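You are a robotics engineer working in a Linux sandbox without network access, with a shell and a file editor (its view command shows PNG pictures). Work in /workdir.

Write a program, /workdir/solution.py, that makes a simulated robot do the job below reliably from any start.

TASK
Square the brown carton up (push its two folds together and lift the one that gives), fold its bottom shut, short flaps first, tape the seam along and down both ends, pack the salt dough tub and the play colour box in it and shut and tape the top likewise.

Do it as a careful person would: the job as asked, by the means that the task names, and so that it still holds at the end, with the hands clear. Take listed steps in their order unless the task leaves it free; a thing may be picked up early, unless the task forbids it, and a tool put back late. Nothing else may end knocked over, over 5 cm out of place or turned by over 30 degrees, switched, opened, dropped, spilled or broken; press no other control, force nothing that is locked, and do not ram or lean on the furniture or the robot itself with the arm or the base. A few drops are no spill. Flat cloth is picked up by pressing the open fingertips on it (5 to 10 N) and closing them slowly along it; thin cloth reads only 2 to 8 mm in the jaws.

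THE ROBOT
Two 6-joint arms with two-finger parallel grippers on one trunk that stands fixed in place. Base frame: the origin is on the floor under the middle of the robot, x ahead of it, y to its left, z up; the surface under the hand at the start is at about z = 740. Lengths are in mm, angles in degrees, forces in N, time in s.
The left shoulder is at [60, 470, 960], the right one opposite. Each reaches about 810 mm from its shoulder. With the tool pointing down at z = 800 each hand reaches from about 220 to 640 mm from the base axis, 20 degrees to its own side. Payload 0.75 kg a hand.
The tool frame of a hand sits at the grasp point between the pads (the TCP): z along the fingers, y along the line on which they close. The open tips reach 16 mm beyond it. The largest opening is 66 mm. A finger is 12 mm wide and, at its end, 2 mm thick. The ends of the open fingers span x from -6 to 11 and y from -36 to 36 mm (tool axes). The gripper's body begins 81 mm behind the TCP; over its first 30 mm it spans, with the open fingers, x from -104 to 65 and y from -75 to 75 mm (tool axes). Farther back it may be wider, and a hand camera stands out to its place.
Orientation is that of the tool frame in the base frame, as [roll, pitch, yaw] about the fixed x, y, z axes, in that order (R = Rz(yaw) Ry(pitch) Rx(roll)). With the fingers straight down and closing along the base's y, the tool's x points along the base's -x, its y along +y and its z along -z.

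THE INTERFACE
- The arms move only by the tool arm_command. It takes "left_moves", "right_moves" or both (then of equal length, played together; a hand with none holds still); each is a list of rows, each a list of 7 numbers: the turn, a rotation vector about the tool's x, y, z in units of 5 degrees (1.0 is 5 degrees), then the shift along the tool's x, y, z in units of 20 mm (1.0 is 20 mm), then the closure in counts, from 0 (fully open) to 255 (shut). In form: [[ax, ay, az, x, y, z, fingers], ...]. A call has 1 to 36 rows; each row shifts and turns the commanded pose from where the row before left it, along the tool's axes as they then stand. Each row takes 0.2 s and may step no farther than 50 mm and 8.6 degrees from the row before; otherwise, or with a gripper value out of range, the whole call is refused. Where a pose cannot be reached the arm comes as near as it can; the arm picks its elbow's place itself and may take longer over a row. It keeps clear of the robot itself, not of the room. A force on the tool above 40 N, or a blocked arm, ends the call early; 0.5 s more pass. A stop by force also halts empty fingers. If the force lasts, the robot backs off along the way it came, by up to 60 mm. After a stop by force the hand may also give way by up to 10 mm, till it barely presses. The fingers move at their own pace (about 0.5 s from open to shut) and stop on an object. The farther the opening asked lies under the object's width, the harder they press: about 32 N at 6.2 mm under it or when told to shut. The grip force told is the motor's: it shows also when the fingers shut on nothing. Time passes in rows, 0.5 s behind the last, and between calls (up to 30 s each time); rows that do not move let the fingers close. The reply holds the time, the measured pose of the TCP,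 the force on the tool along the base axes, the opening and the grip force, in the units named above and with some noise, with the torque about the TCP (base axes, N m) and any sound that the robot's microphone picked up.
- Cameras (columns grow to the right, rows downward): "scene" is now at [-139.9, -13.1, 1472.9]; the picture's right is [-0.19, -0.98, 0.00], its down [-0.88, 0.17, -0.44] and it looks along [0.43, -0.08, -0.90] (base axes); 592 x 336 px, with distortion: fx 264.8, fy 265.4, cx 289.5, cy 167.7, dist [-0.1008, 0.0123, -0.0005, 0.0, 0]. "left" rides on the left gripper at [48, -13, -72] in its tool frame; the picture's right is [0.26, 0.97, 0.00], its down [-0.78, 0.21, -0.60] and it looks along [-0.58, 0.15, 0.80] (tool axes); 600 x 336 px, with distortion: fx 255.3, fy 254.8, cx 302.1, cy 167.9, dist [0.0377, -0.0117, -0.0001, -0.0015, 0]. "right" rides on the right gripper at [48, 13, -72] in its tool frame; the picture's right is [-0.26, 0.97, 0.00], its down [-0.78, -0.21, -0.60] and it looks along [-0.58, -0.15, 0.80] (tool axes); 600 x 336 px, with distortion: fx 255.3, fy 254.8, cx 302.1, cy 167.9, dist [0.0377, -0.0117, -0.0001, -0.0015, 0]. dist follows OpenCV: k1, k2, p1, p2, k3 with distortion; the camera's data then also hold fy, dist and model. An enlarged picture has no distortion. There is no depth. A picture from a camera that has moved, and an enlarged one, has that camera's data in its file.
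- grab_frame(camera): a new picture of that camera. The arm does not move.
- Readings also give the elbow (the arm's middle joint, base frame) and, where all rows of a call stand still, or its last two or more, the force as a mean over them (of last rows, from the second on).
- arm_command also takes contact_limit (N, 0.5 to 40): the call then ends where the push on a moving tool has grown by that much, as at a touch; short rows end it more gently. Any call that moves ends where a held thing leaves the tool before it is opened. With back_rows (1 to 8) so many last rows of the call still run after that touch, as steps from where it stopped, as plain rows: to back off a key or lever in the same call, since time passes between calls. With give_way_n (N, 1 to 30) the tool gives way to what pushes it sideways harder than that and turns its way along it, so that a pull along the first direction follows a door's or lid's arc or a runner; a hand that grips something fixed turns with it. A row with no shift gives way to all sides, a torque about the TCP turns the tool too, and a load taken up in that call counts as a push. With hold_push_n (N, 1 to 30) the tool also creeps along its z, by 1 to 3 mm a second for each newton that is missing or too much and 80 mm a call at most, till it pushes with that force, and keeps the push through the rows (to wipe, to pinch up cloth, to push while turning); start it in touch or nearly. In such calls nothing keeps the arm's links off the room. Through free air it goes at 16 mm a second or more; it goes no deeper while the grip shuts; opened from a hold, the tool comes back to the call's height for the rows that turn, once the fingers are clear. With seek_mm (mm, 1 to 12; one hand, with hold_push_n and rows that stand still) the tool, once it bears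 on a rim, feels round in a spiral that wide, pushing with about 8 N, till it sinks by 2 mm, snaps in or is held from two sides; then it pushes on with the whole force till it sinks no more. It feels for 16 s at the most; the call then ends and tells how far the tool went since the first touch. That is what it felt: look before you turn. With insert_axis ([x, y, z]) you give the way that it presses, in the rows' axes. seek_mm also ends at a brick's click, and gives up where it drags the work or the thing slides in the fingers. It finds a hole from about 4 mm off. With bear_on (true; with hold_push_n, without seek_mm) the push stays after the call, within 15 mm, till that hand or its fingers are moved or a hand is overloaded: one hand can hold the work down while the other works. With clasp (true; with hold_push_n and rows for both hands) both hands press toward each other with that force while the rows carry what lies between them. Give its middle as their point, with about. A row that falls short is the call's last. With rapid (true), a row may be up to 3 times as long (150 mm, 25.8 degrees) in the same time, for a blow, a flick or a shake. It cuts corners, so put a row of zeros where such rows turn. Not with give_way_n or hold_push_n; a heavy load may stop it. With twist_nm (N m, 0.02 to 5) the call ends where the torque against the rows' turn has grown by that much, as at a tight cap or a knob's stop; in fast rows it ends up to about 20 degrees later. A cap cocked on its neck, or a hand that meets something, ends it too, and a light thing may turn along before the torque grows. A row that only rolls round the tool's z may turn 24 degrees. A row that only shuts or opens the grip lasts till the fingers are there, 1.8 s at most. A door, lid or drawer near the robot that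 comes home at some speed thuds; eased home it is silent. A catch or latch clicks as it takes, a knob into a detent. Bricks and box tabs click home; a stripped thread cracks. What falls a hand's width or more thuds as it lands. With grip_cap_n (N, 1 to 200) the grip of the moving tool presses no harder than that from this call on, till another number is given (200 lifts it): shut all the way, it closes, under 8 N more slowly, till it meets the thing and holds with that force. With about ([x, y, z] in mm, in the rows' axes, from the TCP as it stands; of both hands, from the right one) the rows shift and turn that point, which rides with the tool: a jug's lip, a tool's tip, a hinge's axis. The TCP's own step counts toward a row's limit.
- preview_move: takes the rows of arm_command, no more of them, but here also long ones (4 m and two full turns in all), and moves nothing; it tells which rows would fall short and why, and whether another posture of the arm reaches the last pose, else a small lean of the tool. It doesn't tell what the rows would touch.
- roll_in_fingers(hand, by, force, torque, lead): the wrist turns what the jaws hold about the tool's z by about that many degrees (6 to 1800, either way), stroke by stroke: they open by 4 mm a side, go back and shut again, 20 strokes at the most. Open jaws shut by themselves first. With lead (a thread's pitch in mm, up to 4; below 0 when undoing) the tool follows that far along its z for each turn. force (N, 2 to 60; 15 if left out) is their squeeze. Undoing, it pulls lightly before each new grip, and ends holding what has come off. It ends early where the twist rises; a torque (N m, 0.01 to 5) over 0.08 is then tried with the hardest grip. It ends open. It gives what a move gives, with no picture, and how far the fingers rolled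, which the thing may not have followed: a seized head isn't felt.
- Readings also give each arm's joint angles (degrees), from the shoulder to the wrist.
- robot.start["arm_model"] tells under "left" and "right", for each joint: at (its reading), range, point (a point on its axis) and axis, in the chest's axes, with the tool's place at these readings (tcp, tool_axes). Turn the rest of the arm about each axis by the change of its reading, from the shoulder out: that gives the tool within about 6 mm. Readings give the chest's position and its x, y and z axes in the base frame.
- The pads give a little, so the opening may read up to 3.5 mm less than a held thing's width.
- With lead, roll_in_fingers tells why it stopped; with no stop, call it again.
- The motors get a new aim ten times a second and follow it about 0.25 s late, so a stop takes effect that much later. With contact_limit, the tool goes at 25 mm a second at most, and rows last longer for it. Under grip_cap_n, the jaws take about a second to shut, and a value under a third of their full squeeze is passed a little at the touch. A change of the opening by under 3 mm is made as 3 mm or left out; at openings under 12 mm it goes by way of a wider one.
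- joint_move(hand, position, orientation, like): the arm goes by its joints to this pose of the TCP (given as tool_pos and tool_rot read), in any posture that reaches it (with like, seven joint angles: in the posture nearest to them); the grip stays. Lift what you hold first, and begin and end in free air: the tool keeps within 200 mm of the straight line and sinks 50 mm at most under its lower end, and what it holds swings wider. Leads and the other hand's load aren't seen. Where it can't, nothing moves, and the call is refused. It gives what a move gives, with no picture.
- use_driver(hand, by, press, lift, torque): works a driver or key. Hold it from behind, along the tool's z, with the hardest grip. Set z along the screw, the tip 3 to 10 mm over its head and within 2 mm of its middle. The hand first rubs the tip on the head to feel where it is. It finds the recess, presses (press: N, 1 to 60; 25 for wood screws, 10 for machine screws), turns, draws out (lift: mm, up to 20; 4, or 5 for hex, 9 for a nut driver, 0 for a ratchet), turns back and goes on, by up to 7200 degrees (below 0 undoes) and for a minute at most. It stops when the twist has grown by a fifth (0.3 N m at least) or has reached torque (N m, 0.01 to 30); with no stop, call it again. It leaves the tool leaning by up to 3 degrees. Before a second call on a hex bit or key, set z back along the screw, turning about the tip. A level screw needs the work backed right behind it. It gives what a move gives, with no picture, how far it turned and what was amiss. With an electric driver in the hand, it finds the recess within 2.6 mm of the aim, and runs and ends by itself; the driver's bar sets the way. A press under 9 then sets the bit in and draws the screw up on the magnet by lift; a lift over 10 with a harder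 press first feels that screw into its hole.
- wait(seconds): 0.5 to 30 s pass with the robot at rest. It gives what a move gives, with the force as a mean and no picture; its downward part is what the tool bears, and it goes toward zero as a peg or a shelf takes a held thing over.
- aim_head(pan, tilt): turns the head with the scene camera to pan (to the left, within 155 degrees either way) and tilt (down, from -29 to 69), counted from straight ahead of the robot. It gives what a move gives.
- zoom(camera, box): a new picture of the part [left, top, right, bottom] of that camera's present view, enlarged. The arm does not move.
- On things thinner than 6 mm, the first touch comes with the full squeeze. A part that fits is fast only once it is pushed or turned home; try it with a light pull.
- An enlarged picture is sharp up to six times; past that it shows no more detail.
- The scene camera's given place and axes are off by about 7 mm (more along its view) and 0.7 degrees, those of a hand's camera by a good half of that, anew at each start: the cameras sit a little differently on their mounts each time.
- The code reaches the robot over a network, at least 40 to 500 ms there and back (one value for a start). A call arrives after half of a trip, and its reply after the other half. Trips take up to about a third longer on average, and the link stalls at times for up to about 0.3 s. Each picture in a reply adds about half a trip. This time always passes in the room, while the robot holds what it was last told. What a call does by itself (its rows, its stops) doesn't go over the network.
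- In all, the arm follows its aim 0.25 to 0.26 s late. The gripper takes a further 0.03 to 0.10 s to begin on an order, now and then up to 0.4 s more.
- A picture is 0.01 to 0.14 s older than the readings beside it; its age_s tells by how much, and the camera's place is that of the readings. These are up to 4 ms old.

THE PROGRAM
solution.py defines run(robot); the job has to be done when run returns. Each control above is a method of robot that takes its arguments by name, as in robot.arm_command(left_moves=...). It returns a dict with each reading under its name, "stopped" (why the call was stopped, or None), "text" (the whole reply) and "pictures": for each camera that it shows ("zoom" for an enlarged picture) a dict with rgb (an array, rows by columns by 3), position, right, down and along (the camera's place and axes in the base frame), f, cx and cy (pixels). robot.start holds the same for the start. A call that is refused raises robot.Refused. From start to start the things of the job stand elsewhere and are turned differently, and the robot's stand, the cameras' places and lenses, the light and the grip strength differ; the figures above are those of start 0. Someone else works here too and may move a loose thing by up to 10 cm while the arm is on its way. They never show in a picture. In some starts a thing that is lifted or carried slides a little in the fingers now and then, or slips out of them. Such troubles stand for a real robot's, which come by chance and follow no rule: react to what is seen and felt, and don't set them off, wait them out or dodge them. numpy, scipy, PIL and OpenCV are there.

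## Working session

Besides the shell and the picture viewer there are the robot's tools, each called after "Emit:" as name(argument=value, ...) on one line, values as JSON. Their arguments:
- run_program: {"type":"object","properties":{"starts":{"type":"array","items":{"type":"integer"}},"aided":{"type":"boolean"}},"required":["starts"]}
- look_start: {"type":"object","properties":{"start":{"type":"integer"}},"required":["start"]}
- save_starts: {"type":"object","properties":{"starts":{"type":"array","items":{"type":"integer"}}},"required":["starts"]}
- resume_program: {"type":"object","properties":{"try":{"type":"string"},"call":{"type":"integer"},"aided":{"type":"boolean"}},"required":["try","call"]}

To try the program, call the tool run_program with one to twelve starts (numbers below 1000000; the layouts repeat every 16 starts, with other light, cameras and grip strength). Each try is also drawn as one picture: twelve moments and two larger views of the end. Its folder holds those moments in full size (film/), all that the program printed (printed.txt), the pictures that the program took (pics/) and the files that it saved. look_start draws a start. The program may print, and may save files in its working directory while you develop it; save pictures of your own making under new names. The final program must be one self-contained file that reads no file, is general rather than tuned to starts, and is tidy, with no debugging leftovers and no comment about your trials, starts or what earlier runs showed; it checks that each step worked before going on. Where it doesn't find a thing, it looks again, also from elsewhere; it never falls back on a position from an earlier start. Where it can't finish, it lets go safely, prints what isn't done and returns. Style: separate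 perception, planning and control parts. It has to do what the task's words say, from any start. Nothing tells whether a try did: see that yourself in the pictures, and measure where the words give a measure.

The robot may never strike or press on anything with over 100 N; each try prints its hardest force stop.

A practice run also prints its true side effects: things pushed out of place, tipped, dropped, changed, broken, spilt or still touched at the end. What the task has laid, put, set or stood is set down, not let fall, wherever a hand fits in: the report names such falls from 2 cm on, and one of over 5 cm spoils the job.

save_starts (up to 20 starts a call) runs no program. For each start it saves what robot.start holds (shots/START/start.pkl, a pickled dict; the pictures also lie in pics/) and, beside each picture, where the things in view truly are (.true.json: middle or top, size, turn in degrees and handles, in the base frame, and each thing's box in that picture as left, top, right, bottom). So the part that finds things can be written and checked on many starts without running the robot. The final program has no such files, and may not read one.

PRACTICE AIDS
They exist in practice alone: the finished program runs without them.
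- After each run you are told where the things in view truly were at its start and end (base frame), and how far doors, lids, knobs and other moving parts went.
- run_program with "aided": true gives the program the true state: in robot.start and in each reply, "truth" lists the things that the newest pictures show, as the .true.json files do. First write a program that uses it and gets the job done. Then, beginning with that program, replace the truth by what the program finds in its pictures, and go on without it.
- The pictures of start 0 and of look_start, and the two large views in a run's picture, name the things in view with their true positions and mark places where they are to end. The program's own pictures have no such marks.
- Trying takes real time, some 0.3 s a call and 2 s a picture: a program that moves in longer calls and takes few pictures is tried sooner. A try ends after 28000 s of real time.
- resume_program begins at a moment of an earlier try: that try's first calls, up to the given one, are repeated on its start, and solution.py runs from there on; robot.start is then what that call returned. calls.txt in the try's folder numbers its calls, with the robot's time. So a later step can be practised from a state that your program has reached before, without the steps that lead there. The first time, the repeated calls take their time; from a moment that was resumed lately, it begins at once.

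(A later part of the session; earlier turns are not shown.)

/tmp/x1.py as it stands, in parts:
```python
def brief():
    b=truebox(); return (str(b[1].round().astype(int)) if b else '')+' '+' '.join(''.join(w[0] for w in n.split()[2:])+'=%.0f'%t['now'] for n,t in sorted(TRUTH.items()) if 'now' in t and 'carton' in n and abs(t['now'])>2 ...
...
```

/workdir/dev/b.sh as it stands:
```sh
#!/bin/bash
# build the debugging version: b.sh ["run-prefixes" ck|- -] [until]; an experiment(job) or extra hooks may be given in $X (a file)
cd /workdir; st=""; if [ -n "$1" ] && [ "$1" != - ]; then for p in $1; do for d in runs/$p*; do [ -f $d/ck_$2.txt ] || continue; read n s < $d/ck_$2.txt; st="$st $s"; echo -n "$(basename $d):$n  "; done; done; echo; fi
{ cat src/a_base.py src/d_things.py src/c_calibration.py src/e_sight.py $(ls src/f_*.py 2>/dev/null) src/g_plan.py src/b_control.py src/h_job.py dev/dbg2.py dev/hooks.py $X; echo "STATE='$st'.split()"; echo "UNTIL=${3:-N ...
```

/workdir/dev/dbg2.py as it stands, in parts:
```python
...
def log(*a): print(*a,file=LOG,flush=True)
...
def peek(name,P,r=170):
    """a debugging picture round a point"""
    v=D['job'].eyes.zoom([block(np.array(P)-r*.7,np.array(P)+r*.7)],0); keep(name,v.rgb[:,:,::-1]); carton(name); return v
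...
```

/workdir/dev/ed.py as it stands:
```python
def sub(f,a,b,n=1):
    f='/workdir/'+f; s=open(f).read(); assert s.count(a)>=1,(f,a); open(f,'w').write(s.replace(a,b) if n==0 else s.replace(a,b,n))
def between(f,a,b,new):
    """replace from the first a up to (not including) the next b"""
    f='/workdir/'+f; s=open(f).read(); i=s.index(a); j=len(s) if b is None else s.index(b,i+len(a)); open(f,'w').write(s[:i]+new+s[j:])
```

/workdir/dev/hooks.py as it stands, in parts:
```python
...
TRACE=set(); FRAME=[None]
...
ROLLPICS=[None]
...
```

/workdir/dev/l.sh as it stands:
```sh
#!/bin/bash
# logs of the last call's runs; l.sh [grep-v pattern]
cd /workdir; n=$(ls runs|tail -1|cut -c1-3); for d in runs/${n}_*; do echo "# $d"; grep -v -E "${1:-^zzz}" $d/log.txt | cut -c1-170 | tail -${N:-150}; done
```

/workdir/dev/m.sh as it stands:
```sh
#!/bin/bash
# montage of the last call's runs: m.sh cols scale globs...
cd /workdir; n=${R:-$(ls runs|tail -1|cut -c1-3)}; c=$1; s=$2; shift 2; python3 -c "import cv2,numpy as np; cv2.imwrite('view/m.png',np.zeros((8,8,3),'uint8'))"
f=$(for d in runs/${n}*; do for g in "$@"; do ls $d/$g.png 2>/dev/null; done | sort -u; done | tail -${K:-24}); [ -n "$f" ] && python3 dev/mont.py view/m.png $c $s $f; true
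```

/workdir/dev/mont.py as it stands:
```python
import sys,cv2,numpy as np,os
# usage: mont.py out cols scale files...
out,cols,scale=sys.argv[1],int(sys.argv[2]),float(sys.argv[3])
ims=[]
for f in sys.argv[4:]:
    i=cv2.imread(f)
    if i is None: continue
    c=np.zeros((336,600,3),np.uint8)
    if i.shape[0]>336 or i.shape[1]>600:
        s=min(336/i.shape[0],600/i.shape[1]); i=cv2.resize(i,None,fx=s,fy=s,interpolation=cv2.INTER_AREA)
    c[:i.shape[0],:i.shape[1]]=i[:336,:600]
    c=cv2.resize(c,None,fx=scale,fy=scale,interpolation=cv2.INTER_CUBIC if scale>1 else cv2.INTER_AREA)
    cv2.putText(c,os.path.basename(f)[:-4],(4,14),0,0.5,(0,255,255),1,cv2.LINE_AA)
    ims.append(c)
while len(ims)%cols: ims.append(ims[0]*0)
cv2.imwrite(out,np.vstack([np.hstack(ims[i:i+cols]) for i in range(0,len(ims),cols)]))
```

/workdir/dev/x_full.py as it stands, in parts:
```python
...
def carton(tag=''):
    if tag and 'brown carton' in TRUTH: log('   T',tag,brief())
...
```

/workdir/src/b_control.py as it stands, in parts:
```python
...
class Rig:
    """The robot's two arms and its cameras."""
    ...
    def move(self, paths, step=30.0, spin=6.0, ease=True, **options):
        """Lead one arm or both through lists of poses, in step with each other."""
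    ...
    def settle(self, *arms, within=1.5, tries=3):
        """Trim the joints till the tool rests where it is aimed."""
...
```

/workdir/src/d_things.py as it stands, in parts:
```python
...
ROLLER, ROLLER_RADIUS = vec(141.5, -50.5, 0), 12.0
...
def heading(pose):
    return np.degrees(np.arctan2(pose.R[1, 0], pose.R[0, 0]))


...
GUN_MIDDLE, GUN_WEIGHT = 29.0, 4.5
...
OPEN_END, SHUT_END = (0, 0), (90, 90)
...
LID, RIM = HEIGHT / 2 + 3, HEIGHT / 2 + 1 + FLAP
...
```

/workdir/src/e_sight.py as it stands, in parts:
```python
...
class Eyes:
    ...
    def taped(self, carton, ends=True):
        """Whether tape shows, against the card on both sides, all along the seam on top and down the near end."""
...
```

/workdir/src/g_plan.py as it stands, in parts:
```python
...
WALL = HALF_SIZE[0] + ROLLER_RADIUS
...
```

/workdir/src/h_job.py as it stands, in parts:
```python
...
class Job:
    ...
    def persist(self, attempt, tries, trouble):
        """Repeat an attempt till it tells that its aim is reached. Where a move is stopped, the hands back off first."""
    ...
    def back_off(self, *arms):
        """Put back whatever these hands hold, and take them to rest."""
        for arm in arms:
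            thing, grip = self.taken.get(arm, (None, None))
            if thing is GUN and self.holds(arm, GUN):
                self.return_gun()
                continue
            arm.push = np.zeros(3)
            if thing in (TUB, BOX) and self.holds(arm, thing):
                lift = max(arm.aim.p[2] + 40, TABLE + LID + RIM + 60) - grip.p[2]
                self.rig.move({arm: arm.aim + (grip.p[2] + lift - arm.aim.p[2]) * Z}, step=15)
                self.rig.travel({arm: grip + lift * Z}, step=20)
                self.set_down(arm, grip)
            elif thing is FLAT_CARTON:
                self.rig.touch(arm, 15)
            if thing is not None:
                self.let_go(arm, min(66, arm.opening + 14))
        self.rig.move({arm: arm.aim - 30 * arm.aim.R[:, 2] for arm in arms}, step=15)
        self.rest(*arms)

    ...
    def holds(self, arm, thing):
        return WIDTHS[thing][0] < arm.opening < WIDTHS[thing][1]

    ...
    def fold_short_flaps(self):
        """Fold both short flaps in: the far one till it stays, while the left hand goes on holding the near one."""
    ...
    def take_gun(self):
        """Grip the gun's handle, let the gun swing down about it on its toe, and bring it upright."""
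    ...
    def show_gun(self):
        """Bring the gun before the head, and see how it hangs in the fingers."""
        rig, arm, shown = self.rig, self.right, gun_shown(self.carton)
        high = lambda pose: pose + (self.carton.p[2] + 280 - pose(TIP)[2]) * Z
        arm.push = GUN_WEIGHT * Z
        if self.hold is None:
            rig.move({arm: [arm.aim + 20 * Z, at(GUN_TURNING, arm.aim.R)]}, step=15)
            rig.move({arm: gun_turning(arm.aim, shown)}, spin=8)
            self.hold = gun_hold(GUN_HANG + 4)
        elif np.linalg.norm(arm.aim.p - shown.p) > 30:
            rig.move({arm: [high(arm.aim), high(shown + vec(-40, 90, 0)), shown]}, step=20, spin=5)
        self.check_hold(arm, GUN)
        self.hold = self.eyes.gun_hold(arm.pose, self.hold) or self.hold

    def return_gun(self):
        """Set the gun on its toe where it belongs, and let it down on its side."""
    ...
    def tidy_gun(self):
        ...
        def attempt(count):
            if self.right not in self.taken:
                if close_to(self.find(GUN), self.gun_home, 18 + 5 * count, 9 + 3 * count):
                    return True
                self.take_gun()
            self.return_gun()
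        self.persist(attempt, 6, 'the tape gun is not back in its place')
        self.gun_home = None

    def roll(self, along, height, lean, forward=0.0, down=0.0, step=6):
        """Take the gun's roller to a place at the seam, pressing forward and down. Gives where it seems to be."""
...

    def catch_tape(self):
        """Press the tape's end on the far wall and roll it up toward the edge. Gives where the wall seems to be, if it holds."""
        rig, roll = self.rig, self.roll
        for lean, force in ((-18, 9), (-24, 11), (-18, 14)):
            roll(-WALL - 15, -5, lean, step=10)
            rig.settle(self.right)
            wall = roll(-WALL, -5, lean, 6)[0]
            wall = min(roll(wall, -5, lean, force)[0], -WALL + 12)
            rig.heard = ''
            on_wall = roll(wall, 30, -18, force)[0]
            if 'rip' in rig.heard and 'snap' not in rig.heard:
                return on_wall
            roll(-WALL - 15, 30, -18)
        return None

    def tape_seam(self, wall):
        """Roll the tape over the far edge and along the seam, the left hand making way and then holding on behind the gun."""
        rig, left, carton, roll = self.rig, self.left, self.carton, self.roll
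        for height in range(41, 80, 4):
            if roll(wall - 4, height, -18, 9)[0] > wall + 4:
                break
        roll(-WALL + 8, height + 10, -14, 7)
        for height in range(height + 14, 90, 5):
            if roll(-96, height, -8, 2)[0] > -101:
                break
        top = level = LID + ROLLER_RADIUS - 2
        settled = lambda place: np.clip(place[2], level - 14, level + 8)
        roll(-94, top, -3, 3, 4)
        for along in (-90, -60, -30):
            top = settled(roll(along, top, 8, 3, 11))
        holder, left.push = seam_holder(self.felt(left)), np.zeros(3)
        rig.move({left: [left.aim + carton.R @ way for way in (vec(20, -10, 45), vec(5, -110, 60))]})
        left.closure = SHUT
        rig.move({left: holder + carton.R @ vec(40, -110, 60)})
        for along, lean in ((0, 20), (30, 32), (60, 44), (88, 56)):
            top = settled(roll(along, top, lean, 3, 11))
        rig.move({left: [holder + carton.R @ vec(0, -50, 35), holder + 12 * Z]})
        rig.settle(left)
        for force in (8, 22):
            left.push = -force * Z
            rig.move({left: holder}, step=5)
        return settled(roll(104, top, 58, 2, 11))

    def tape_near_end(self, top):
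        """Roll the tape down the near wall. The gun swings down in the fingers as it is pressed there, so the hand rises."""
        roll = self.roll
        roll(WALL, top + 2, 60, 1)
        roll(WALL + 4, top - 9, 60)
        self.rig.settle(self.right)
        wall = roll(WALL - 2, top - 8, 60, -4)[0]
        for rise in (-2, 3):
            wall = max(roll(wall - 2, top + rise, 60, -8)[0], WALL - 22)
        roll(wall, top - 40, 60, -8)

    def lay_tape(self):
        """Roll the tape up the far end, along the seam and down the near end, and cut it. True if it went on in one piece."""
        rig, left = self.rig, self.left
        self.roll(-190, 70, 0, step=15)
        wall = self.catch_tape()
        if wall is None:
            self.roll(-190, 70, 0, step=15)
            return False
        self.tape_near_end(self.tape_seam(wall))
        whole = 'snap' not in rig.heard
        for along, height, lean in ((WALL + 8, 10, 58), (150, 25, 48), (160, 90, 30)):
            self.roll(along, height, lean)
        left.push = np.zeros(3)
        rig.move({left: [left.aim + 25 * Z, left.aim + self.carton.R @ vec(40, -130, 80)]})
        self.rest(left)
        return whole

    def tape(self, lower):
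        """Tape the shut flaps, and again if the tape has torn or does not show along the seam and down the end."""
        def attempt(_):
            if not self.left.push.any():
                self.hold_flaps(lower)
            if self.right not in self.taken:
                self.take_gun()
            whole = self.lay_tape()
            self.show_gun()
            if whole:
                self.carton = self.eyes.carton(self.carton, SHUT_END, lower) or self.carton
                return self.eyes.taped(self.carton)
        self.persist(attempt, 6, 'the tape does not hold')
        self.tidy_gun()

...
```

```bash
cd /workdir && N=60 dev/l.sh '^   ! '; dev/m.sh 2 1 '*_R?'
```

```text
# runs/121_start2
   629 see gun S [ 540.8 -347.6    4.8]  err [ 8.8  5.4 -0.2]
   631 see gun H [ 542.8 -348.6    5.1]  err [10.8  4.4  0.1]
   held tip[-46. -18.  -5.] beta 46 play -0 twist -0
   G true tip[-49. -18.  -9.] beta 46 play 1 twist 2 op 21.7 q [  8.  -3.  95.   1.  89. -36.]
644 aim[-190 70 0 0 0] est[-185 0 70] F[-0 0 0] | true[-186 -3 72] lean -1 side -1 box[1 6 -3] 132
647 aim[-130 -5 -18 0 0] est[-130 -2 -4] F[-0 -2 -1] | true[-130 -6 1] lean -19 side -1 box[1 6 -3] 132
653 aim[-116 -5 -18 6 0] est[-113 -3 -4] F[-10 -9 -5] | true[-118 1 -2] lean -16 side -2 box[1 6 -3] 132
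655 aim[-113 -5 -18 9 0] est[-107 -3 -4] F[-11 -9 -5] rip | true[-116 -5 -6] lean -14 side -1 box[1 6 -3] 132
657 aim[-107 -2 -18 9 0] est[-102 -1 -2] F[-11 -8 -6] | true[-117 -7 -7] lean -12 side -0 box[1 6 -3] 132
659 aim[-107 1 -18 9 0] est[-100 -0 -0] F[-5 -0 -10] | true[-118 -1 -6] lean -11 side -1 box[1 6 -3] 132
661 aim[-107 4 -18 9 0] est[-99 -1 4] F[-4 0 -12] | true[-117 -5 -1] lean -12 side -1 box[1 6 -3] 132
663 aim[-107 7 -18 9 0] est[-99 -2 6] F[-5 0 -11] | true[-116 -5 1] lean -12 side -1 box[1 6 -3] 132
665 aim[-107 10 -18 9 0] est[-99 -3 9] F[-4 1 -12] | true[-116 -2 4] lean -12 side -2 box[1 6 -3] 132
667 aim[-107 13 -18 9 0] est[-99 -3 11] F[-5 0 -12] snap | true[-116 -5 7] lean -12 side -1 box[1 6 -3] 132
669 aim[-107 16 -18 9 0] est[-99 -3 14] F[-5 -0 -10] | true[-116 -5 10] lean -12 side -1 box[1 6 -3] 132
671 aim[-107 19 -18 9 0] est[-99 -3 17] F[-4 0 -11] rip | true[-117 -3 12] lean -11 side -1 box[1 6 -3] 132
673 aim[-107 22 -18 9 0] est[-99 -2 21] F[-4 0 -11] | true[-117 -3 15] lean -11 side -1 box[1 6 -3] 132
675 aim[-107 25 -18 9 0] est[-99 -2 24] F[-5 -1 -11] | true[-116 -4 19] lean -12 side -1 box[1 6 -3] 132
677 aim[-107 28 -18 9 0] est[-99 -2 25] F[-5 0 -12] | true[-117 -7 20] lean -11 side -0 box[1 6 -3] 132
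679 aim[-107 31 -18 9 0] est[-99 -2 29] F[-4 -0 -12] | true[-117 -7 24] lean -11 side -0 box[1 6 -3] 132
681 aim[-107 34 -18 9 0] est[-99 -2 32] F[-5 -0 -12] | true[-116 -4 28] lean -12 side -1 box[1 6 -3] 132
683 aim[-130 33 -18 0 0] est[-132 -1 34] F[7 7 -5] | true[-134 -8 34] lean -17 side 0 box[1 6 -3] 132
685 aim[-190 70 0 0 0] est[-188 -2 72] F[-2 -2 -8] | true[-190 -10 73] lean -0 side 1 box[1 6 -3] 132
   held tip[-49. -18.  -5.] beta 49 play -0 twist -0
   G true tip[-51. -18.  -9.] beta 47 play 1 twist 1 op 21.7 q [  9.  -3.  95.  -0.  88. -36.]
   698 see gun S [ 550.6 -347.9    3.3]  err [ 8.6  5.1 -0.7]
DONE 1065.5
```

View /workdir/view/m.png

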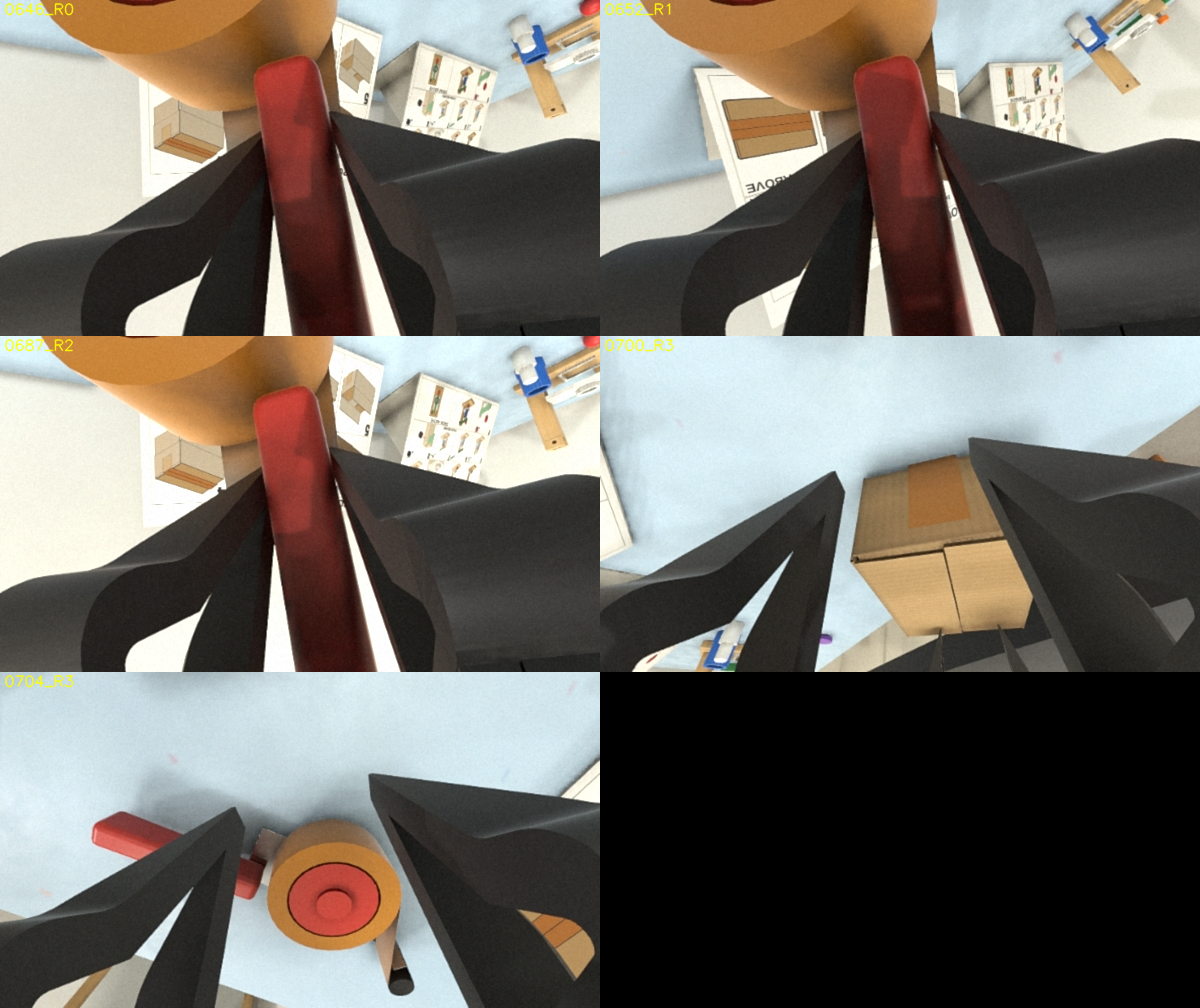

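```bash
cd /workdir && python3 - <<'EOF'
import cv2,numpy as np,glob
a=cv2.imread('runs/121_start2/0700_R3.png')[90:330,220:480]; a=cv2.resize(a,None,fx=3,fy=3,interpolation=cv2.INTER_CUBIC)
b=cv2.imread('runs/121_start2/0652_R1.png')[40:336,60:380]; b=cv2.rotate(cv2.resize(b,(int(320*720/296),720),interpolation=cv2.INTER_CUBIC),cv2.ROTATE_180)
cv2.imwrite('view/m.png',np.hstack([a,b]))
EOF
ls view; grep -il leaflet -r dev | head
```

```text
a.png
b.png
m.png
m0.png
m1.png
m2.png
m3.png
dev/lay.py
dev/chk.py
```

View /workdir/view/m.png

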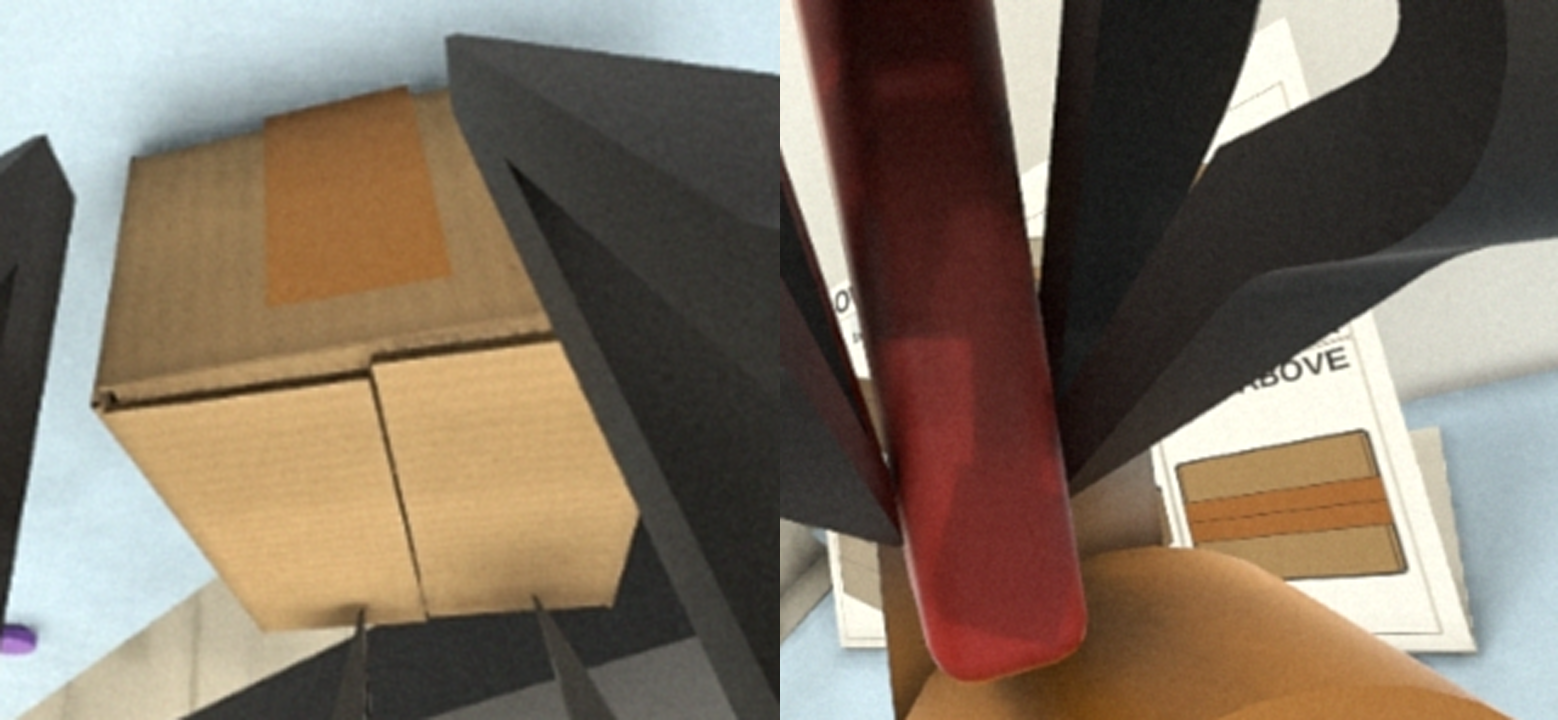

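```bash
cd /workdir
python3 - <<'EOF'
import sys; sys.path.insert(0,'dev')
from ed import *
between('src/h_job.py','    def catch_tape(self):','    def tape_seam(self','''    def catch_tape(self):
        """Press the tape's end on the far wall and roll it up toward the edge. Gives where the wall seems to be, if it holds."""
        rig, roll = self.rig, self.roll
        for lean, force in ((-18, 9), (-24, 11), (-18, 14)):
            roll(-WALL - 15, -5, lean, step=10)
            rig.settle(self.right)
            wall = roll(-WALL, -5, lean, 6)[0]
            wall = min(roll(wall, -2, lean, force)[0], -WALL + 8)
            rig.heard = ''
            on_wall = roll(wall, 30, -18, force)[0]
            if 'rip' in rig.heard.split('snap')[-1]:
                rig.heard = ''
                return on_wall
            roll(-WALL - 15, 30, -18)
        return None

''')
between('src/h_job.py','    def tape_near_end(self','    def lay_tape(self','''    def tape_near_end(self, top):
        """Roll the tape down the near wall. The gun swings down in the fingers as it is pressed there, so the hand rises."""
        roll = self.roll
        roll(WALL, top + 2, 60, 1)
        roll(WALL + 4, top - 9, 60)
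        self.rig.settle(self.right)
        wall = roll(WALL - 2, top - 8, 60, -4)[0]
        for rise in (-2, 3):
            wall = max(roll(wall - 2, top + rise, 60, -8)[0], WALL - 22)
        roll(wall, top - 24, 60, -8)
        whole = 'snap' not in self.rig.heard
        roll(wall, top - 50, 60, -8)
        return whole

''')
sub('src/h_job.py','''        self.tape_near_end(self.tape_seam(wall))
        whole = 'snap' not in rig.heard
''','''        whole = self.tape_near_end(self.tape_seam(wall))
''')
between('src/h_job.py','''            if self.right not in self.taken:
                self.take_gun()
            whole''','''        self.persist(attempt, 6, 'the tape does''','''            self.take_gun()
            whole = self.lay_tape()
            self.return_gun()
            self.carton = self.eyes.carton(self.carton, SHUT_END, lower) or self.carton
            return whole and self.eyes.taped(self.carton)
''')
EOF
cp dev/x_full.py dev/x_tape.py && cat >> dev/x_tape.py <<'EOF'
def experiment(job):
    ROLLPICS[0]=lambda a,z,l:int(a>80 or a<-85 and a>-125)
    job.take_gun(); r=job.lay_tape(); job.return_gun()
    job.carton=job.eyes.carton(job.carton,SHUT_END,SHUT_END if job.carton.p[2]<820 else OPEN_END) or job.carton
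    job.eyes.taped(job.carton)
EOF
X=dev/x_tape.py dev/b.sh "118_start2" 13
```

```text
118_start2:628  
```

Emit:
resume_program(try="118_start2", call=628, aided=true)

```text
start 2: the program ran to its end; ended at 1105 s after 95 calls; force stops 0; side effects: none; picture: runs/122_start2/film.png
truly, at the start (base frame, mm): salt dough tub middle [374.0, 152.0, 771.0], turned -129.0 degrees; brown carton inside top [416.0, -64.0, 813.0], turned -106.0 degrees; play colour box middle [578.0, 174.0, 765.0], turned 20.0 degrees; catch dish middle [378.0, 740.0, 751.0], turned 90.0 degrees; pivot pin middle [493.0, 745.0, 780.0], turned 90.0 degrees; brown carton back bottom flap middle [336.0, -187.0, 751.0], turned to 0.0 degrees (shut 90.0, open 0.0); brown carton back wall middle [417.0, -210.0, 751.0], turned to 178.0 degrees (shut 90.0, open 0.0); brown carton front bottom flap middle [376.0, -53.0, 742.0], turned to 0.0 degrees (shut 90.0, open 0.0); pin block middle [493.0, 745.0, 762.0], turned -90.0 degrees; brown carton left bottom flap middle [388.0, -25.0, 748.0], turned to 0.0 degrees (shut 90.0, open 0.0); brown carton left wall middle [465.0, -47.0, 748.0], turned to 2.0 degrees (shut 90.0, open 0.0); press lever middle [506.0, 825.0, 756.0], turned -86.0 degrees; brown carton back top flap middle [497.0, -234.0, 751.0], turned to 0.0 degrees (shut 90.0, open 0.0); press stand middle [536.0, 615.0, 837.0], turned -90.0 degrees; star die middle [388.0, 490.0, 747.0], turned 90.0 degrees; brown carton front top flap middle [537.0, -99.0, 742.0], turned to 0.0 degrees (shut 90.0, open 0.0)
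truly, at the end (base frame, mm): brown carton middle [422.0, -67.0, 790.0], turned -48.0 degrees; noodle die middle [378.0, 400.0, 747.0], turned 90.0 degrees; pin cap middle [473.0, 400.0, 749.0], turned 90.0 degrees; star die middle [388.0, 490.0, 747.0], turned 90.0 degrees; brown carton right top flap middle [413.0, -167.0, 834.0], turned to 90.9 degrees (shut 90.0, open 0.0); brown carton back top flap middle [345.0, -143.0, 838.0], turned to 90.1 degrees (shut 90.0, open 0.0); brown carton back wall middle [319.0, -167.0, 790.0], turned to 92.6 degrees (shut 90.0, open 0.0); brown carton right wall middle [438.0, -193.0, 790.0], turned to 87.4 degrees (shut 90.0, open 0.0); lever knob middle [483.0, 490.0, 757.0], turned 90.0 degrees; red tape gun middle [543.0, -356.0, 769.0], turned 5.0 degrees; press piston middle [578.0, 395.0, 777.0], turned 90.0 degrees; brown carton front top flap middle [395.0, -91.0, 838.0], turned to 90.4 degrees (shut 90.0, open 0.0); press barrel middle [588.0, 485.0, 775.0], turned 90.0 degrees; brown carton left top flap middle [327.0, -67.0, 834.0], turned to 90.0 degrees (shut 90.0, open 0.0); press stand middle [536.0, 615.0, 837.0], turned -90.0 degrees; brown carton left wall middle [303.0, -41.0, 790.0], turned to 87.4 degrees (shut 90.0, open 0.0)
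truly, parts that move: brown carton back bottom flap turns from 90 (shut) to 0 (open) degrees: 0 at the start, 0 to 0 on the way, 0 at the end; brown carton back wall turns from 90 (shut) to 0 (open) degrees: 178 at the start, 92.6 to 178 on the way, 92.6 at the end; brown carton front bottom flap turns from 90 (shut) to 0 (open) degrees: 0 at the start, 0 to 0 on the way, 0 at the end; brown carton left bottom flap turns from 90 (shut) to 0 (open) degrees: 0 at the start, 0 to 0 on the way, 0 at the end; brown carton left wall turns from 90 (shut) to 0 (open) degrees: 2 at the start, 2 to 87.4 on the way, 87.4 at the end; brown carton back top flap turns from 90 (shut) to 0 (open) degrees: 0 at the start, 0 to 90.4 on the way, 90.1 at the end; brown carton front top flap turns from 90 (shut) to 0 (open) degrees: 0 at the start, 0 to 90.4 on the way, 90.4 at the end; brown carton left top flap turns from 90 (shut) to 0 (open) degrees: 90 at the start, 90 to 90.1 on the way, 90 at the end
```

```bash
cd /workdir && N=70 dev/l.sh '^   ! '
```

```text
# runs/122_start2
   629 see gun S [ 540.8 -347.6    4.8]  err [ 8.8  5.4 -0.2]
   631 see gun H [ 542.8 -348.6    5.1]  err [10.8  4.4  0.1]
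   held tip[-46. -18.  -5.] beta 46 play -0 twist -0
   G true tip[-50. -17.  -9.] beta 45 play 1 twist -4 op 21.7 q [  8.  -3.  95.   0.  89. -35.]
644 aim[-190 70 0 0 0] est[-183 1 69] F[1 2 -1]
645 aim[-130 -5 -18 0 0] est[-129 -1 -4] F[1 -1 -0]
648 aim[-116 -5 -18 6 0] est[-113 -2 -4] F[-10 -8 -6] | true[-118 1 -2] lean -16 side -2 box[1 6 -3] 132
650 aim[-113 -2 -18 9 0] est[-107 -1 -2] F[-10 -7 -6] rip | true[-118 1 -4] lean -14 side -2 box[1 6 -3] 132
652 aim[-108 30 -18 9 0] est[-101 -0 29] F[-5 1 -11] snap | true[-116 -7 24] lean -12 side -0 box[1 6 -3] 132
654 aim[-105 41 -18 9 0] est[-99 0 40] F[-6 1 -11] rip | true[-117 -4 35] lean -11 side -0 box[1 6 -3] 132
656 aim[-105 45 -18 9 0] est[-99 0 44] F[-5 1 -12] | true[-118 -2 39] lean -11 side -1 box[1 6 -3] 132
658 aim[-105 49 -18 9 0] est[-99 -0 47] F[-5 0 -12] | true[-116 -3 43] lean -12 side -1 box[1 6 -3] 132
660 aim[-105 53 -18 9 0] est[-99 -0 51] F[-5 -0 -11] | true[-116 -5 47] lean -11 side -0 box[1 6 -3] 132
662 aim[-105 57 -18 9 0] est[-94 -2 59] F[-4 1 -9] rip | true[-111 -1 55] lean -12 side -1 box[1 6 -3] 132
664 aim[-108 67 -14 7 0] est[-86 -3 70] F[-3 -4 -8] | true[-89 -10 71] lean -14 side -1 box[1 6 -3] 132
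666 aim[-96 71 -8 2 0] est[-89 -1 72] F[-6 -10 -2] | true[-91 2 73] lean -8 side -2 box[1 6 -3] 132
668 aim[-94 61 -3 3 4] est[-82 -1 61] F[-4 -10 0] | true[-83 1 63] lean -4 side -1 box[1 6 -3] 132
670 aim[-90 61 8 3 11] est[-79 1 60] F[-2 -7 4] rip | true[-79 3 62] lean 6 side -1 box[1 6 -3] 132
672 aim[-60 60 8 3 11] est[-54 1 60] F[-2 -7 5] rip
673 aim[-30 60 8 3 11] est[-24 3 60] F[-2 7 2] rip
676 aim[0 60 20 3 11] est[6 0 60] F[-4 6 3] rip,
677 aim[30 60 32 3 11] est[35 2 59] F[-5 6 1] rip
678 aim[60 59 44 3 11] est[65 2 56] F[-8 7 0] rip,
679 aim[88 56 56 3 11] est[92 4 53] F[-12 8 1] rip | true[85 8 59] lean 58 side 3 box[3 5 -3] 131
686 aim[104 53 58 2 11] est[106 2 51] F[-12 8 2] | true[96 7 61] lean 61 side 3 box[3 5 -3] 131
688 aim[116 53 60 1 0] est[124 3 50] F[-14 9 -4] | true[121 10 50] lean 57 side 3 box[3 5 -3] 131
690 aim[120 42 60 0 0] est[125 3 40] F[-12 11 -3] | true[125 9 38] lean 57 side 3 box[3 5 -3] 131
693 aim[114 43 60 -4 0] est[112 -1 38] F[17 -10 -7] | true[113 4 35] lean 57 side 2 box[3 5 -3] 131
695 aim[110 49 60 -8 0] est[102 -3 45] F[17 -10 -8] rip | true[113 1 31] lean 52 side 2 box[3 5 -3] 131
697 aim[100 54 60 -8 0] est[100 -3 48] F[18 -10 -6] | true[113 3 31] lean 51 side 2 box[3 5 -3] 131
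699 aim[100 27 60 -8 0] est[99 -2 22] F[9 1 1] rip | true[112 3 6] lean 51 side 2 box[2 5 -3] 131
701 aim[100 1 60 -8 0] est[100 -1 -4] F[8 -1 0] snap | true[113 3 -21] lean 51 side 2 box[2 5 -3] 131
703 aim[124 10 58 0 0] est[122 0 9] F[-13 10 -2] | true[135 5 -6] lean 51 side 2 box[2 5 -3] 131
705 aim[150 25 48 0 0] est[149 -0 21] F[14 -9 -6] | true[165 5 9] lean 40 side 2 box[2 5 -3] 131
707 aim[160 90 30 0 0] est[156 -1 89] F[10 -10 -3] snap | true[167 -0 85] lean 26 side 3 box[2 5 -3] 131
   711 lay_tape True []
   held tip[-50. -18.  -4.] beta 55 play -0 twist -0
   G true tip[-53. -17. -10.] beta 53 play 1 twist -4 op 21.7 q [  8.  -2.  93.  -0.  89. -37.]
   722 fit carton [ 371.  -112.2  133.    -1. ] ('true', array([ 368.7, -115. ,  790. ,  132. ]))
   723 taped True
   T taped [ 369 -115  790  132]  t90
DONE 1104.1
```

```bash
cd /workdir && python3 - <<'EOF'
import sys; sys.path.insert(0,'dev')
from ed import *
between('src/h_job.py','''        roll(-WALL + 8, height + 10, -14, 7)''','''        holder, left.push = seam''','''        roll(-WALL + 8, height + 10, -14, 6)
        for height in range(height + 14, 90, 5):
            if roll(-96, height, -8, 1)[0] > -101:
                break
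        top = level = LID + ROLLER_RADIUS - 2
        settled = lambda place: np.clip(place[2], level - 14, level + 8)
        roll(-96, top, -3, 0, 4)
        for along, forward in ((-95, 1), (-60, 3), (-30, 3)):
            top = settled(roll(along, top, 8, forward, 11))
''')
between('src/h_job.py','''        return settled(roll(104, top, 58, 2, 11))''','''    def lay_tape(self''','''        top = settled(roll(102, top, 58, 2, 11))
        roll(109, top, 59, 1, 10)
        return top

    def tape_near_end(self, top):
        """Roll the tape down the near wall from just under its edge. True if the tape has not torn till there.

        The gun swings down in the fingers as it is pressed on this wall, so the hand rises meanwhile."""
        roll = self.roll
        roll(WALL, top + 2, 60, 1)
        for landing in (top - 7, top - 13, top - 19):
            roll(WALL + 4, landing, 60)
            self.rig.settle(self.right)
            wall = roll(WALL - 2, landing + 2, 60, -4)[0]
            for rise in (8, 12):
                wall = roll(wall - 2, landing + rise, 60, -8)[0]
            if wall > WALL - 28:
                break
            roll(WALL, top + 2, 60, 1)
        wall = max(wall, WALL - 22)
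        roll(wall, top - 22, 60, -8)
        whole = 'snap' not in self.rig.heard
        roll(wall, top - 42, 60, -8)
        return whole

''')
EOF
X=dev/x_tape.py dev/b.sh "118_start0 118_start1 118_start2" 7
```

```text
118_start0:217  118_start1:215  118_start2:258  
```

Emit:
resume_program(try="118_start2", call=258, aided=true)

```text
start 2: the program ran to its end; ended at 532 s after 102 calls; force stops 0; side effects: none; picture: runs/123_start2/film.png
truly, at the start (base frame, mm): salt dough tub middle [374.0, 152.0, 771.0], turned -129.0 degrees; brown carton inside top [416.0, -64.0, 813.0], turned -106.0 degrees; play colour box middle [578.0, 174.0, 765.0], turned 20.0 degrees; catch dish middle [378.0, 740.0, 751.0], turned 90.0 degrees; pivot pin middle [493.0, 745.0, 780.0], turned 90.0 degrees; brown carton back bottom flap middle [336.0, -187.0, 751.0], turned to 0.0 degrees (shut 90.0, open 0.0); brown carton back wall middle [417.0, -210.0, 751.0], turned to 178.0 degrees (shut 90.0, open 0.0); brown carton front bottom flap middle [376.0, -53.0, 742.0], turned to 0.0 degrees (shut 90.0, open 0.0); pin block middle [493.0, 745.0, 762.0], turned -90.0 degrees; brown carton left bottom flap middle [388.0, -25.0, 748.0], turned to 0.0 degrees (shut 90.0, open 0.0); brown carton left wall middle [465.0, -47.0, 748.0], turned to 2.0 degrees (shut 90.0, open 0.0); press lever middle [506.0, 825.0, 756.0], turned -86.0 degrees; brown carton back top flap middle [497.0, -234.0, 751.0], turned to 0.0 degrees (shut 90.0, open 0.0); press stand middle [536.0, 615.0, 837.0], turned -90.0 degrees; star die middle [388.0, 490.0, 747.0], turned 90.0 degrees; brown carton front top flap middle [537.0, -99.0, 742.0], turned to 0.0 degrees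 (shut 90.0, open 0.0)
truly, at the end (base frame, mm): brown carton middle [320.0, -160.0, 859.0], turned -43.0 degrees; salt dough tub middle [355.0, 317.0, 771.0], turned 164.0 degrees; brown carton inside top [369.0, -108.0, 901.0], turned -43.0 degrees; play colour box middle [463.0, 305.0, 765.0], turned 134.0 degrees; noodle die middle [378.0, 400.0, 747.0], turned 90.0 degrees; brown carton right bottom flap middle [421.0, -153.0, 903.0], turned to 90.6 degrees (shut 90.0, open 0.0); brown carton front bottom flap middle [344.0, -134.0, 907.0], turned to 90.3 degrees (shut 90.0, open 0.0); brown carton right wall middle [446.0, -179.0, 859.0], turned to 87.5 degrees (shut 90.0, open 0.0); pin cap middle [473.0, 400.0, 749.0], turned 90.0 degrees; star die middle [388.0, 490.0, 747.0], turned 90.0 degrees; lever knob middle [483.0, 490.0, 757.0], turned 90.0 degrees; brown carton front top flap middle [321.0, -160.0, 775.0], turned to 1.3 degrees (shut 90.0, open 0.0); red tape gun middle [540.0, -363.0, 769.0], turned 7.0 degrees; brown carton right top flap middle [446.0, -179.0, 779.0], turned to 0.1 degrees (shut 90.0, open 0.0); brown carton back bottom flap middle [398.0, -85.0, 907.0], turned to 90.4 degrees (shut 90.0, open 0.0); press piston middle [578.0, 395.0, 777.0], turned 90.0 degrees
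truly, parts that move: brown carton back bottom flap turns from 90 (shut) to 0 (open) degrees: 0 at the start, -10.6 to 90.4 on the way, 90.4 at the end; brown carton back wall turns from 90 (shut) to 0 (open) degrees: 178 at the start, 45 to 178 on the way, 92.6 at the end; brown carton front bottom flap turns from 90 (shut) to 0 (open) degrees: 0 at the start, 0 to 90.4 on the way, 90.3 at the end; brown carton left bottom flap turns from 90 (shut) to 0 (open) degrees: 0 at the start, 0 to 98.3 on the way, 90 at the end; brown carton left wall turns from 90 (shut) to 0 (open) degrees: 2 at the start, 2 to 135 on the way, 87.5 at the end; brown carton back top flap turns from 90 (shut) to 0 (open) degrees: 0 at the start, -1 to 2.1 on the way, 0.4 at the end; brown carton front top flap turns from 90 (shut) to 0 (open) degrees: 0 at the start, 0 to 3.5 on the way, 1.3 at the end; brown carton left top flap turns from 90 (shut) to 0 (open) degrees: 0 at the start, 0 to 0 on the way, 0 at the end
```

```bash
cd /workdir && N=70 dev/l.sh '^   ! '
```

```text
# runs/123_start2
   259 see gun S [ 534.9 -347.1    9.7]  err [ 8.9  5.9 -0.3]
   261 see gun H [ 536.8 -347.1   10.2]  err [10.8  5.9  0.2]
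   held tip[-44. -18.  -5.] beta 47 play -0 twist -0
   G true tip[-47. -18. -10.] beta 46 play 1 twist 1 op 21.7 q [  8.  -4.  94.   0.  88. -37.]
275 aim[-190 70 0 0 0] est[-194 -3 82] F[5 9 -8]
276 aim[-130 -5 -18 0 0] est[-138 -7 5] F[-1 -2 -1]
278 aim[-116 -5 -18 6 0] est[-113 -0 -7] F[-11 -10 -3] | true[-118 8 -7] lean -16 side -0 box[1 3 -2] 137
280 aim[-113 -2 -18 9 0] est[-106 2 -7] F[-7 -2 -8] | true[-116 8 -10] lean -14 side -0 box[1 3 -2] 137
282 aim[-108 30 -18 9 0] est[-101 1 24] F[-5 1 -12] rip | true[-117 12 19] lean -12 side -1 box[1 3 -2] 137
284 aim[-105 41 -18 9 0] est[-100 3 37] F[-6 -0 -11] rip | true[-115 13 32] lean -12 side -1 box[1 3 -2] 137
286 aim[-105 45 -18 9 0] est[-100 4 40] F[-7 -1 -10] | true[-116 9 36] lean -12 side 0 box[1 3 -2] 137
288 aim[-105 49 -18 9 0] est[-100 4 43] F[-6 1 -11] | true[-116 9 39] lean -12 side 0 box[1 3 -2] 137
290 aim[-105 53 -18 9 0] est[-100 4 48] F[-6 -0 -11] | true[-116 9 43] lean -12 side -0 box[1 3 -2] 137
292 aim[-105 57 -18 9 0] est[-100 3 52] F[-6 -0 -9] | true[-116 9 47] lean -12 side -0 box[1 3 -2] 137
294 aim[-105 61 -18 9 0] est[-94 1 60] F[-3 1 -9] rip | true[-110 4 56] lean -12 side 1 box[1 3 -2] 137
296 aim[-108 71 -14 6 0] est[-89 2 68] F[-2 -0 -10] | true[-91 4 69] lean -14 side 0 box[1 3 -2] 137
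298 aim[-96 75 -8 1 0] est[-92 1 72] F[-6 -10 -1] | true[-95 -2 72] lean -8 side 2 box[1 3 -2] 137
300 aim[-96 61 -3 0 4] est[-96 2 61] F[-5 -9 4] | true[-98 4 62] lean -3 side 1 box[1 3 -2] 137
302 aim[-95 61 8 1 11] est[-94 1 61] F[-2 -7 8] | true[-93 4 62] lean 8 side 0 box[1 3 -2] 137
304 aim[-60 61 8 3 11] est[-59 -0 61] F[-3 -7 9] rip
305 aim[-30 61 8 3 11] est[-30 4 61] F[-3 6 2] rip
308 aim[0 61 20 3 11] est[-5 -3 60] F[-4 6 3] rip
309 aim[30 60 32 3 11] est[23 -2 57] F[-6 7 0] rip
310 aim[60 57 44 3 11] est[56 0 54] F[-8 6 -0] rip,
311 aim[88 54 56 3 11] est[85 -0 52] F[-6 4 1] rip, | true[78 1 60] lean 62 side -2 box[2 1 -1] 137
319 aim[102 52 58 2 11] est[95 -1 50] F[-12 10 1] rip | true[86 -3 60] lean 65 side -2 box[2 4 -2] 137
321 aim[109 50 59 1 10] est[99 -2 49] F[-13 9 0] | true[90 -3 61] lean 66 side -3 box[2 4 -2] 137
323 aim[116 52 60 1 0] est[115 -2 49] F[-14 12 -5] | true[115 -1 49] lean 60 side -3 box[1 5 -2] 137
325 aim[120 43 60 0 0] est[116 -2 41] F[-14 11 -5] | true[116 -1 39] lean 60 side -3 box[1 5 -2] 137
329 aim[114 45 60 -4 0] est[111 -1 45] F[19 -12 -4] | true[112 0 41] lean 57 side -4 box[1 5 -2] 137
331 aim[109 51 60 -8 0] est[101 -2 51] F[20 -12 -4] rip | true[116 -4 34] lean 51 side -3 box[1 5 -2] 137
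333 aim[99 55 60 -8 0] est[100 -3 53] F[20 -12 -4] | true[114 -6 37] lean 51 side -2 box[1 5 -2] 137
335 aim[100 28 60 -8 0] est[100 -3 29] F[7 -1 1] rip | true[114 -5 12] lean 51 side -2 box[1 5 -2] 137
337 aim[100 8 60 -8 0] est[99 -2 8] F[8 -0 1] rip | true[115 -5 -10] lean 50 side -2 box[1 5 -2] 137
339 aim[124 10 58 0 0] est[121 1 12] F[-14 10 -5] | true[134 -2 -3] lean 51 side -3 box[2 4 -2] 137
341 aim[150 25 48 0 0] est[150 0 26] F[1 -1 -9] | true[164 -3 14] lean 41 side -2 box[2 4 -2] 137
343 aim[160 90 30 0 0] est[163 3 92] F[0 -1 -9] snap | true[177 -5 87] lean 24 side 1 box[2 4 -2] 137
   347 lay_tape True []
   held tip[-49. -18.  -4.] beta 55 play -0 twist -0
   G true tip[-49. -17. -10.] beta 54 play 1 twist -3 op 21.7 q [  8.  -5.  95.   2.  88. -38.]
   359 fit carton [ 373.  -104.9  139.6    4.5] ('true', array([ 368.9, -107.5,  859. ,  137. ]))
   360 taped True
   T taped [ 369 -108  859  137]  t90
DONE 531.5
```

```bash
cd /workdir && python3 - <<'EOF'
import sys; sys.path.insert(0,'dev')
from ed import *
sub('src/h_job.py','''        top = settled(roll(102, top, 58, 2, 11))
        roll(109, top, 59, 1, 10)
        return top
''','''        place = roll(102, top, 58, 2, 11)
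        if place[0] < 104:
            roll(min(210 - place[0], 118), settled(place), 58, 2, 10)
        return settled(place)
''')
sub('src/h_job.py','''        arm.push = GUN_WEIGHT * Z
        if self.hold is None:''','''        arm.push, arm.trim = GUN_WEIGHT * Z, np.zeros(6)
        if self.hold is None:''')
sub('src/h_job.py','''        for arm in arms:
            arm.push = np.zeros(3)
        self.rig.move({arm: arm.aim + max(0,''','''        for arm in arms:
            arm.push, arm.trim = np.zeros(3), np.zeros(6)
        self.rig.move({arm: arm.aim + max(0,''')
EOF
cat runs/118_start3/log.txt | cut -c1-170 | sed -n 1,40p
cp dev/x_full.py /tmp/x1.py && cat >> /tmp/x1.py <<'EOF'
def experiment(job):
    TRACE.add('fold_short_flaps'); FRAME[0]=job.carton
    log('carton',job.carton.p,heading(job.carton)); peek('a',job.carton.p); log(brief())
    p=Rig.play
    def pp(self,m,**k):
        r=p(self,m,**k); peek('f',job.carton.p); return r
    Rig.play=pp
    job.fold_short_flaps()
EOF
X=/tmp/x1.py dev/b.sh "118_start3" 6
```

```text
== ck 1 call 43 t=74
   45 see carton S [ 460.9 -115.3   13.4]  err [-5.1 -2.3  0.4]
   47 see gun S [ 453.5 -439.2   -4.6]  err [-4.5  3.8 -1.6]
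   49 see tub S [432.7  92.1   0. ]  err [-0.3 -3.9  0. ]
   51 see box S [476.1 193.4  18.6]  err [-2.9 -6.6 -0.4]
stations [400.  -70.1] [ 350. -115.] [345.  30.] edge 232.0
== ck 2 call 58 t=84
   59 see tub S [433.1  92.1   0. ]  err [ 0.1 -3.9  0. ]
   61 see tub H [434.9  93.    0. ]  err [ 1.9 -3.   0. ]
   77 see tub S [351.3 239.5   0. ]  err [ 1.3 -4.5  0. ]
   78 see box S [476.5 193.8  17.6]  err [-2.5 -6.2 -1.4]
   80 see box H [476.4 196.3  17.8]  err [-2.6 -3.7 -1.2]
   95 see box S [460.6 224.9 134.7]  err [-3.4 -5.1 -1.3]
== ck 3 call 96 t=141
   97 see carton S [ 462.  -115.5   13.1]  err [-4.  -2.5  0.1]
   112 see carton S [405.1 -70.9   0.9]  err [-3.9 -1.9 -0.1]
== ck 4 call 113 t=169
   114 fit tube [407.  -70.8   0.7  -8.3] ('true', array([409., -69.,   1.]))
   115 see carton S [405.  -71.9   1.1]  err [-4.  -2.9  0.1]
   136 lift_fold 2 6 -> up
   153 fit tube [410.4 -77.    2.9  94.3] ('true', array([413., -71.,   3.]))
== ck 5 call 154 t=238
   167 fit carton [ 340.6 -111.3  137.4   11.9] ('true', array([ 344.8, -105.4,  859. ,  136. ]))
== ck 6 call 168 t=268
   T short [ 322 -114  859  177] bw=116 lw=64 rw=64 t90
   held z [78.6 -0.5 19.4]
   215 BACK OFF None
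   T back [ 316 -151  858   10] bw=104 fbf=20 ftf=8 lw=76 rw=76 t90
   220 fit carton [ 318.5 -146.6  183.9   10. ] ('true', array([ 315.5, -151.3,  858. ,   10. ]))
   REACH left fold_short_flaps:1616 14
   ! 221 fold_short_flaps:1616 right hand out of reach, approached as far as the arm can: row 15 (row 15: joint 5 at its end (1 is at the shoulder); short by 6.0
   REACH left fold_short_flaps:1617 9
   ! 222 fold_short_flaps:1617 right hand out of reach, approached as far as the arm can: row 1 (row 1: joint 5 at its end (1 is at the shoulder); short by 20.0 
   REACH right fold_short_flaps:1621 6
   ! 226 fold_short_flaps:1621 right hand out of reach, approached as far as the arm can: row 1 (row 1: joint 5 at its end (1 is at the shoulder); short by 7.0 m
   ! 227 fold_short_flaps:1621 right hand out of reach, approached as far as the arm can: row 2 (row 2: joint 5 at its end (1 is at the shoulder); short by 8.0 m
   T short [ 321 -147  858   10] fbf=19 ftf=8 t90
   ! 247 fold_long_flaps:1650 left hand out of reach, approached as far as the arm can: row 2 (row 2: the arm would meet the robot's body; short by 9.0 mm and 2
   REACH left fold_long_flaps:1657 8
   REACH left fold_long_flaps:1661 13
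118_start3:168  
```

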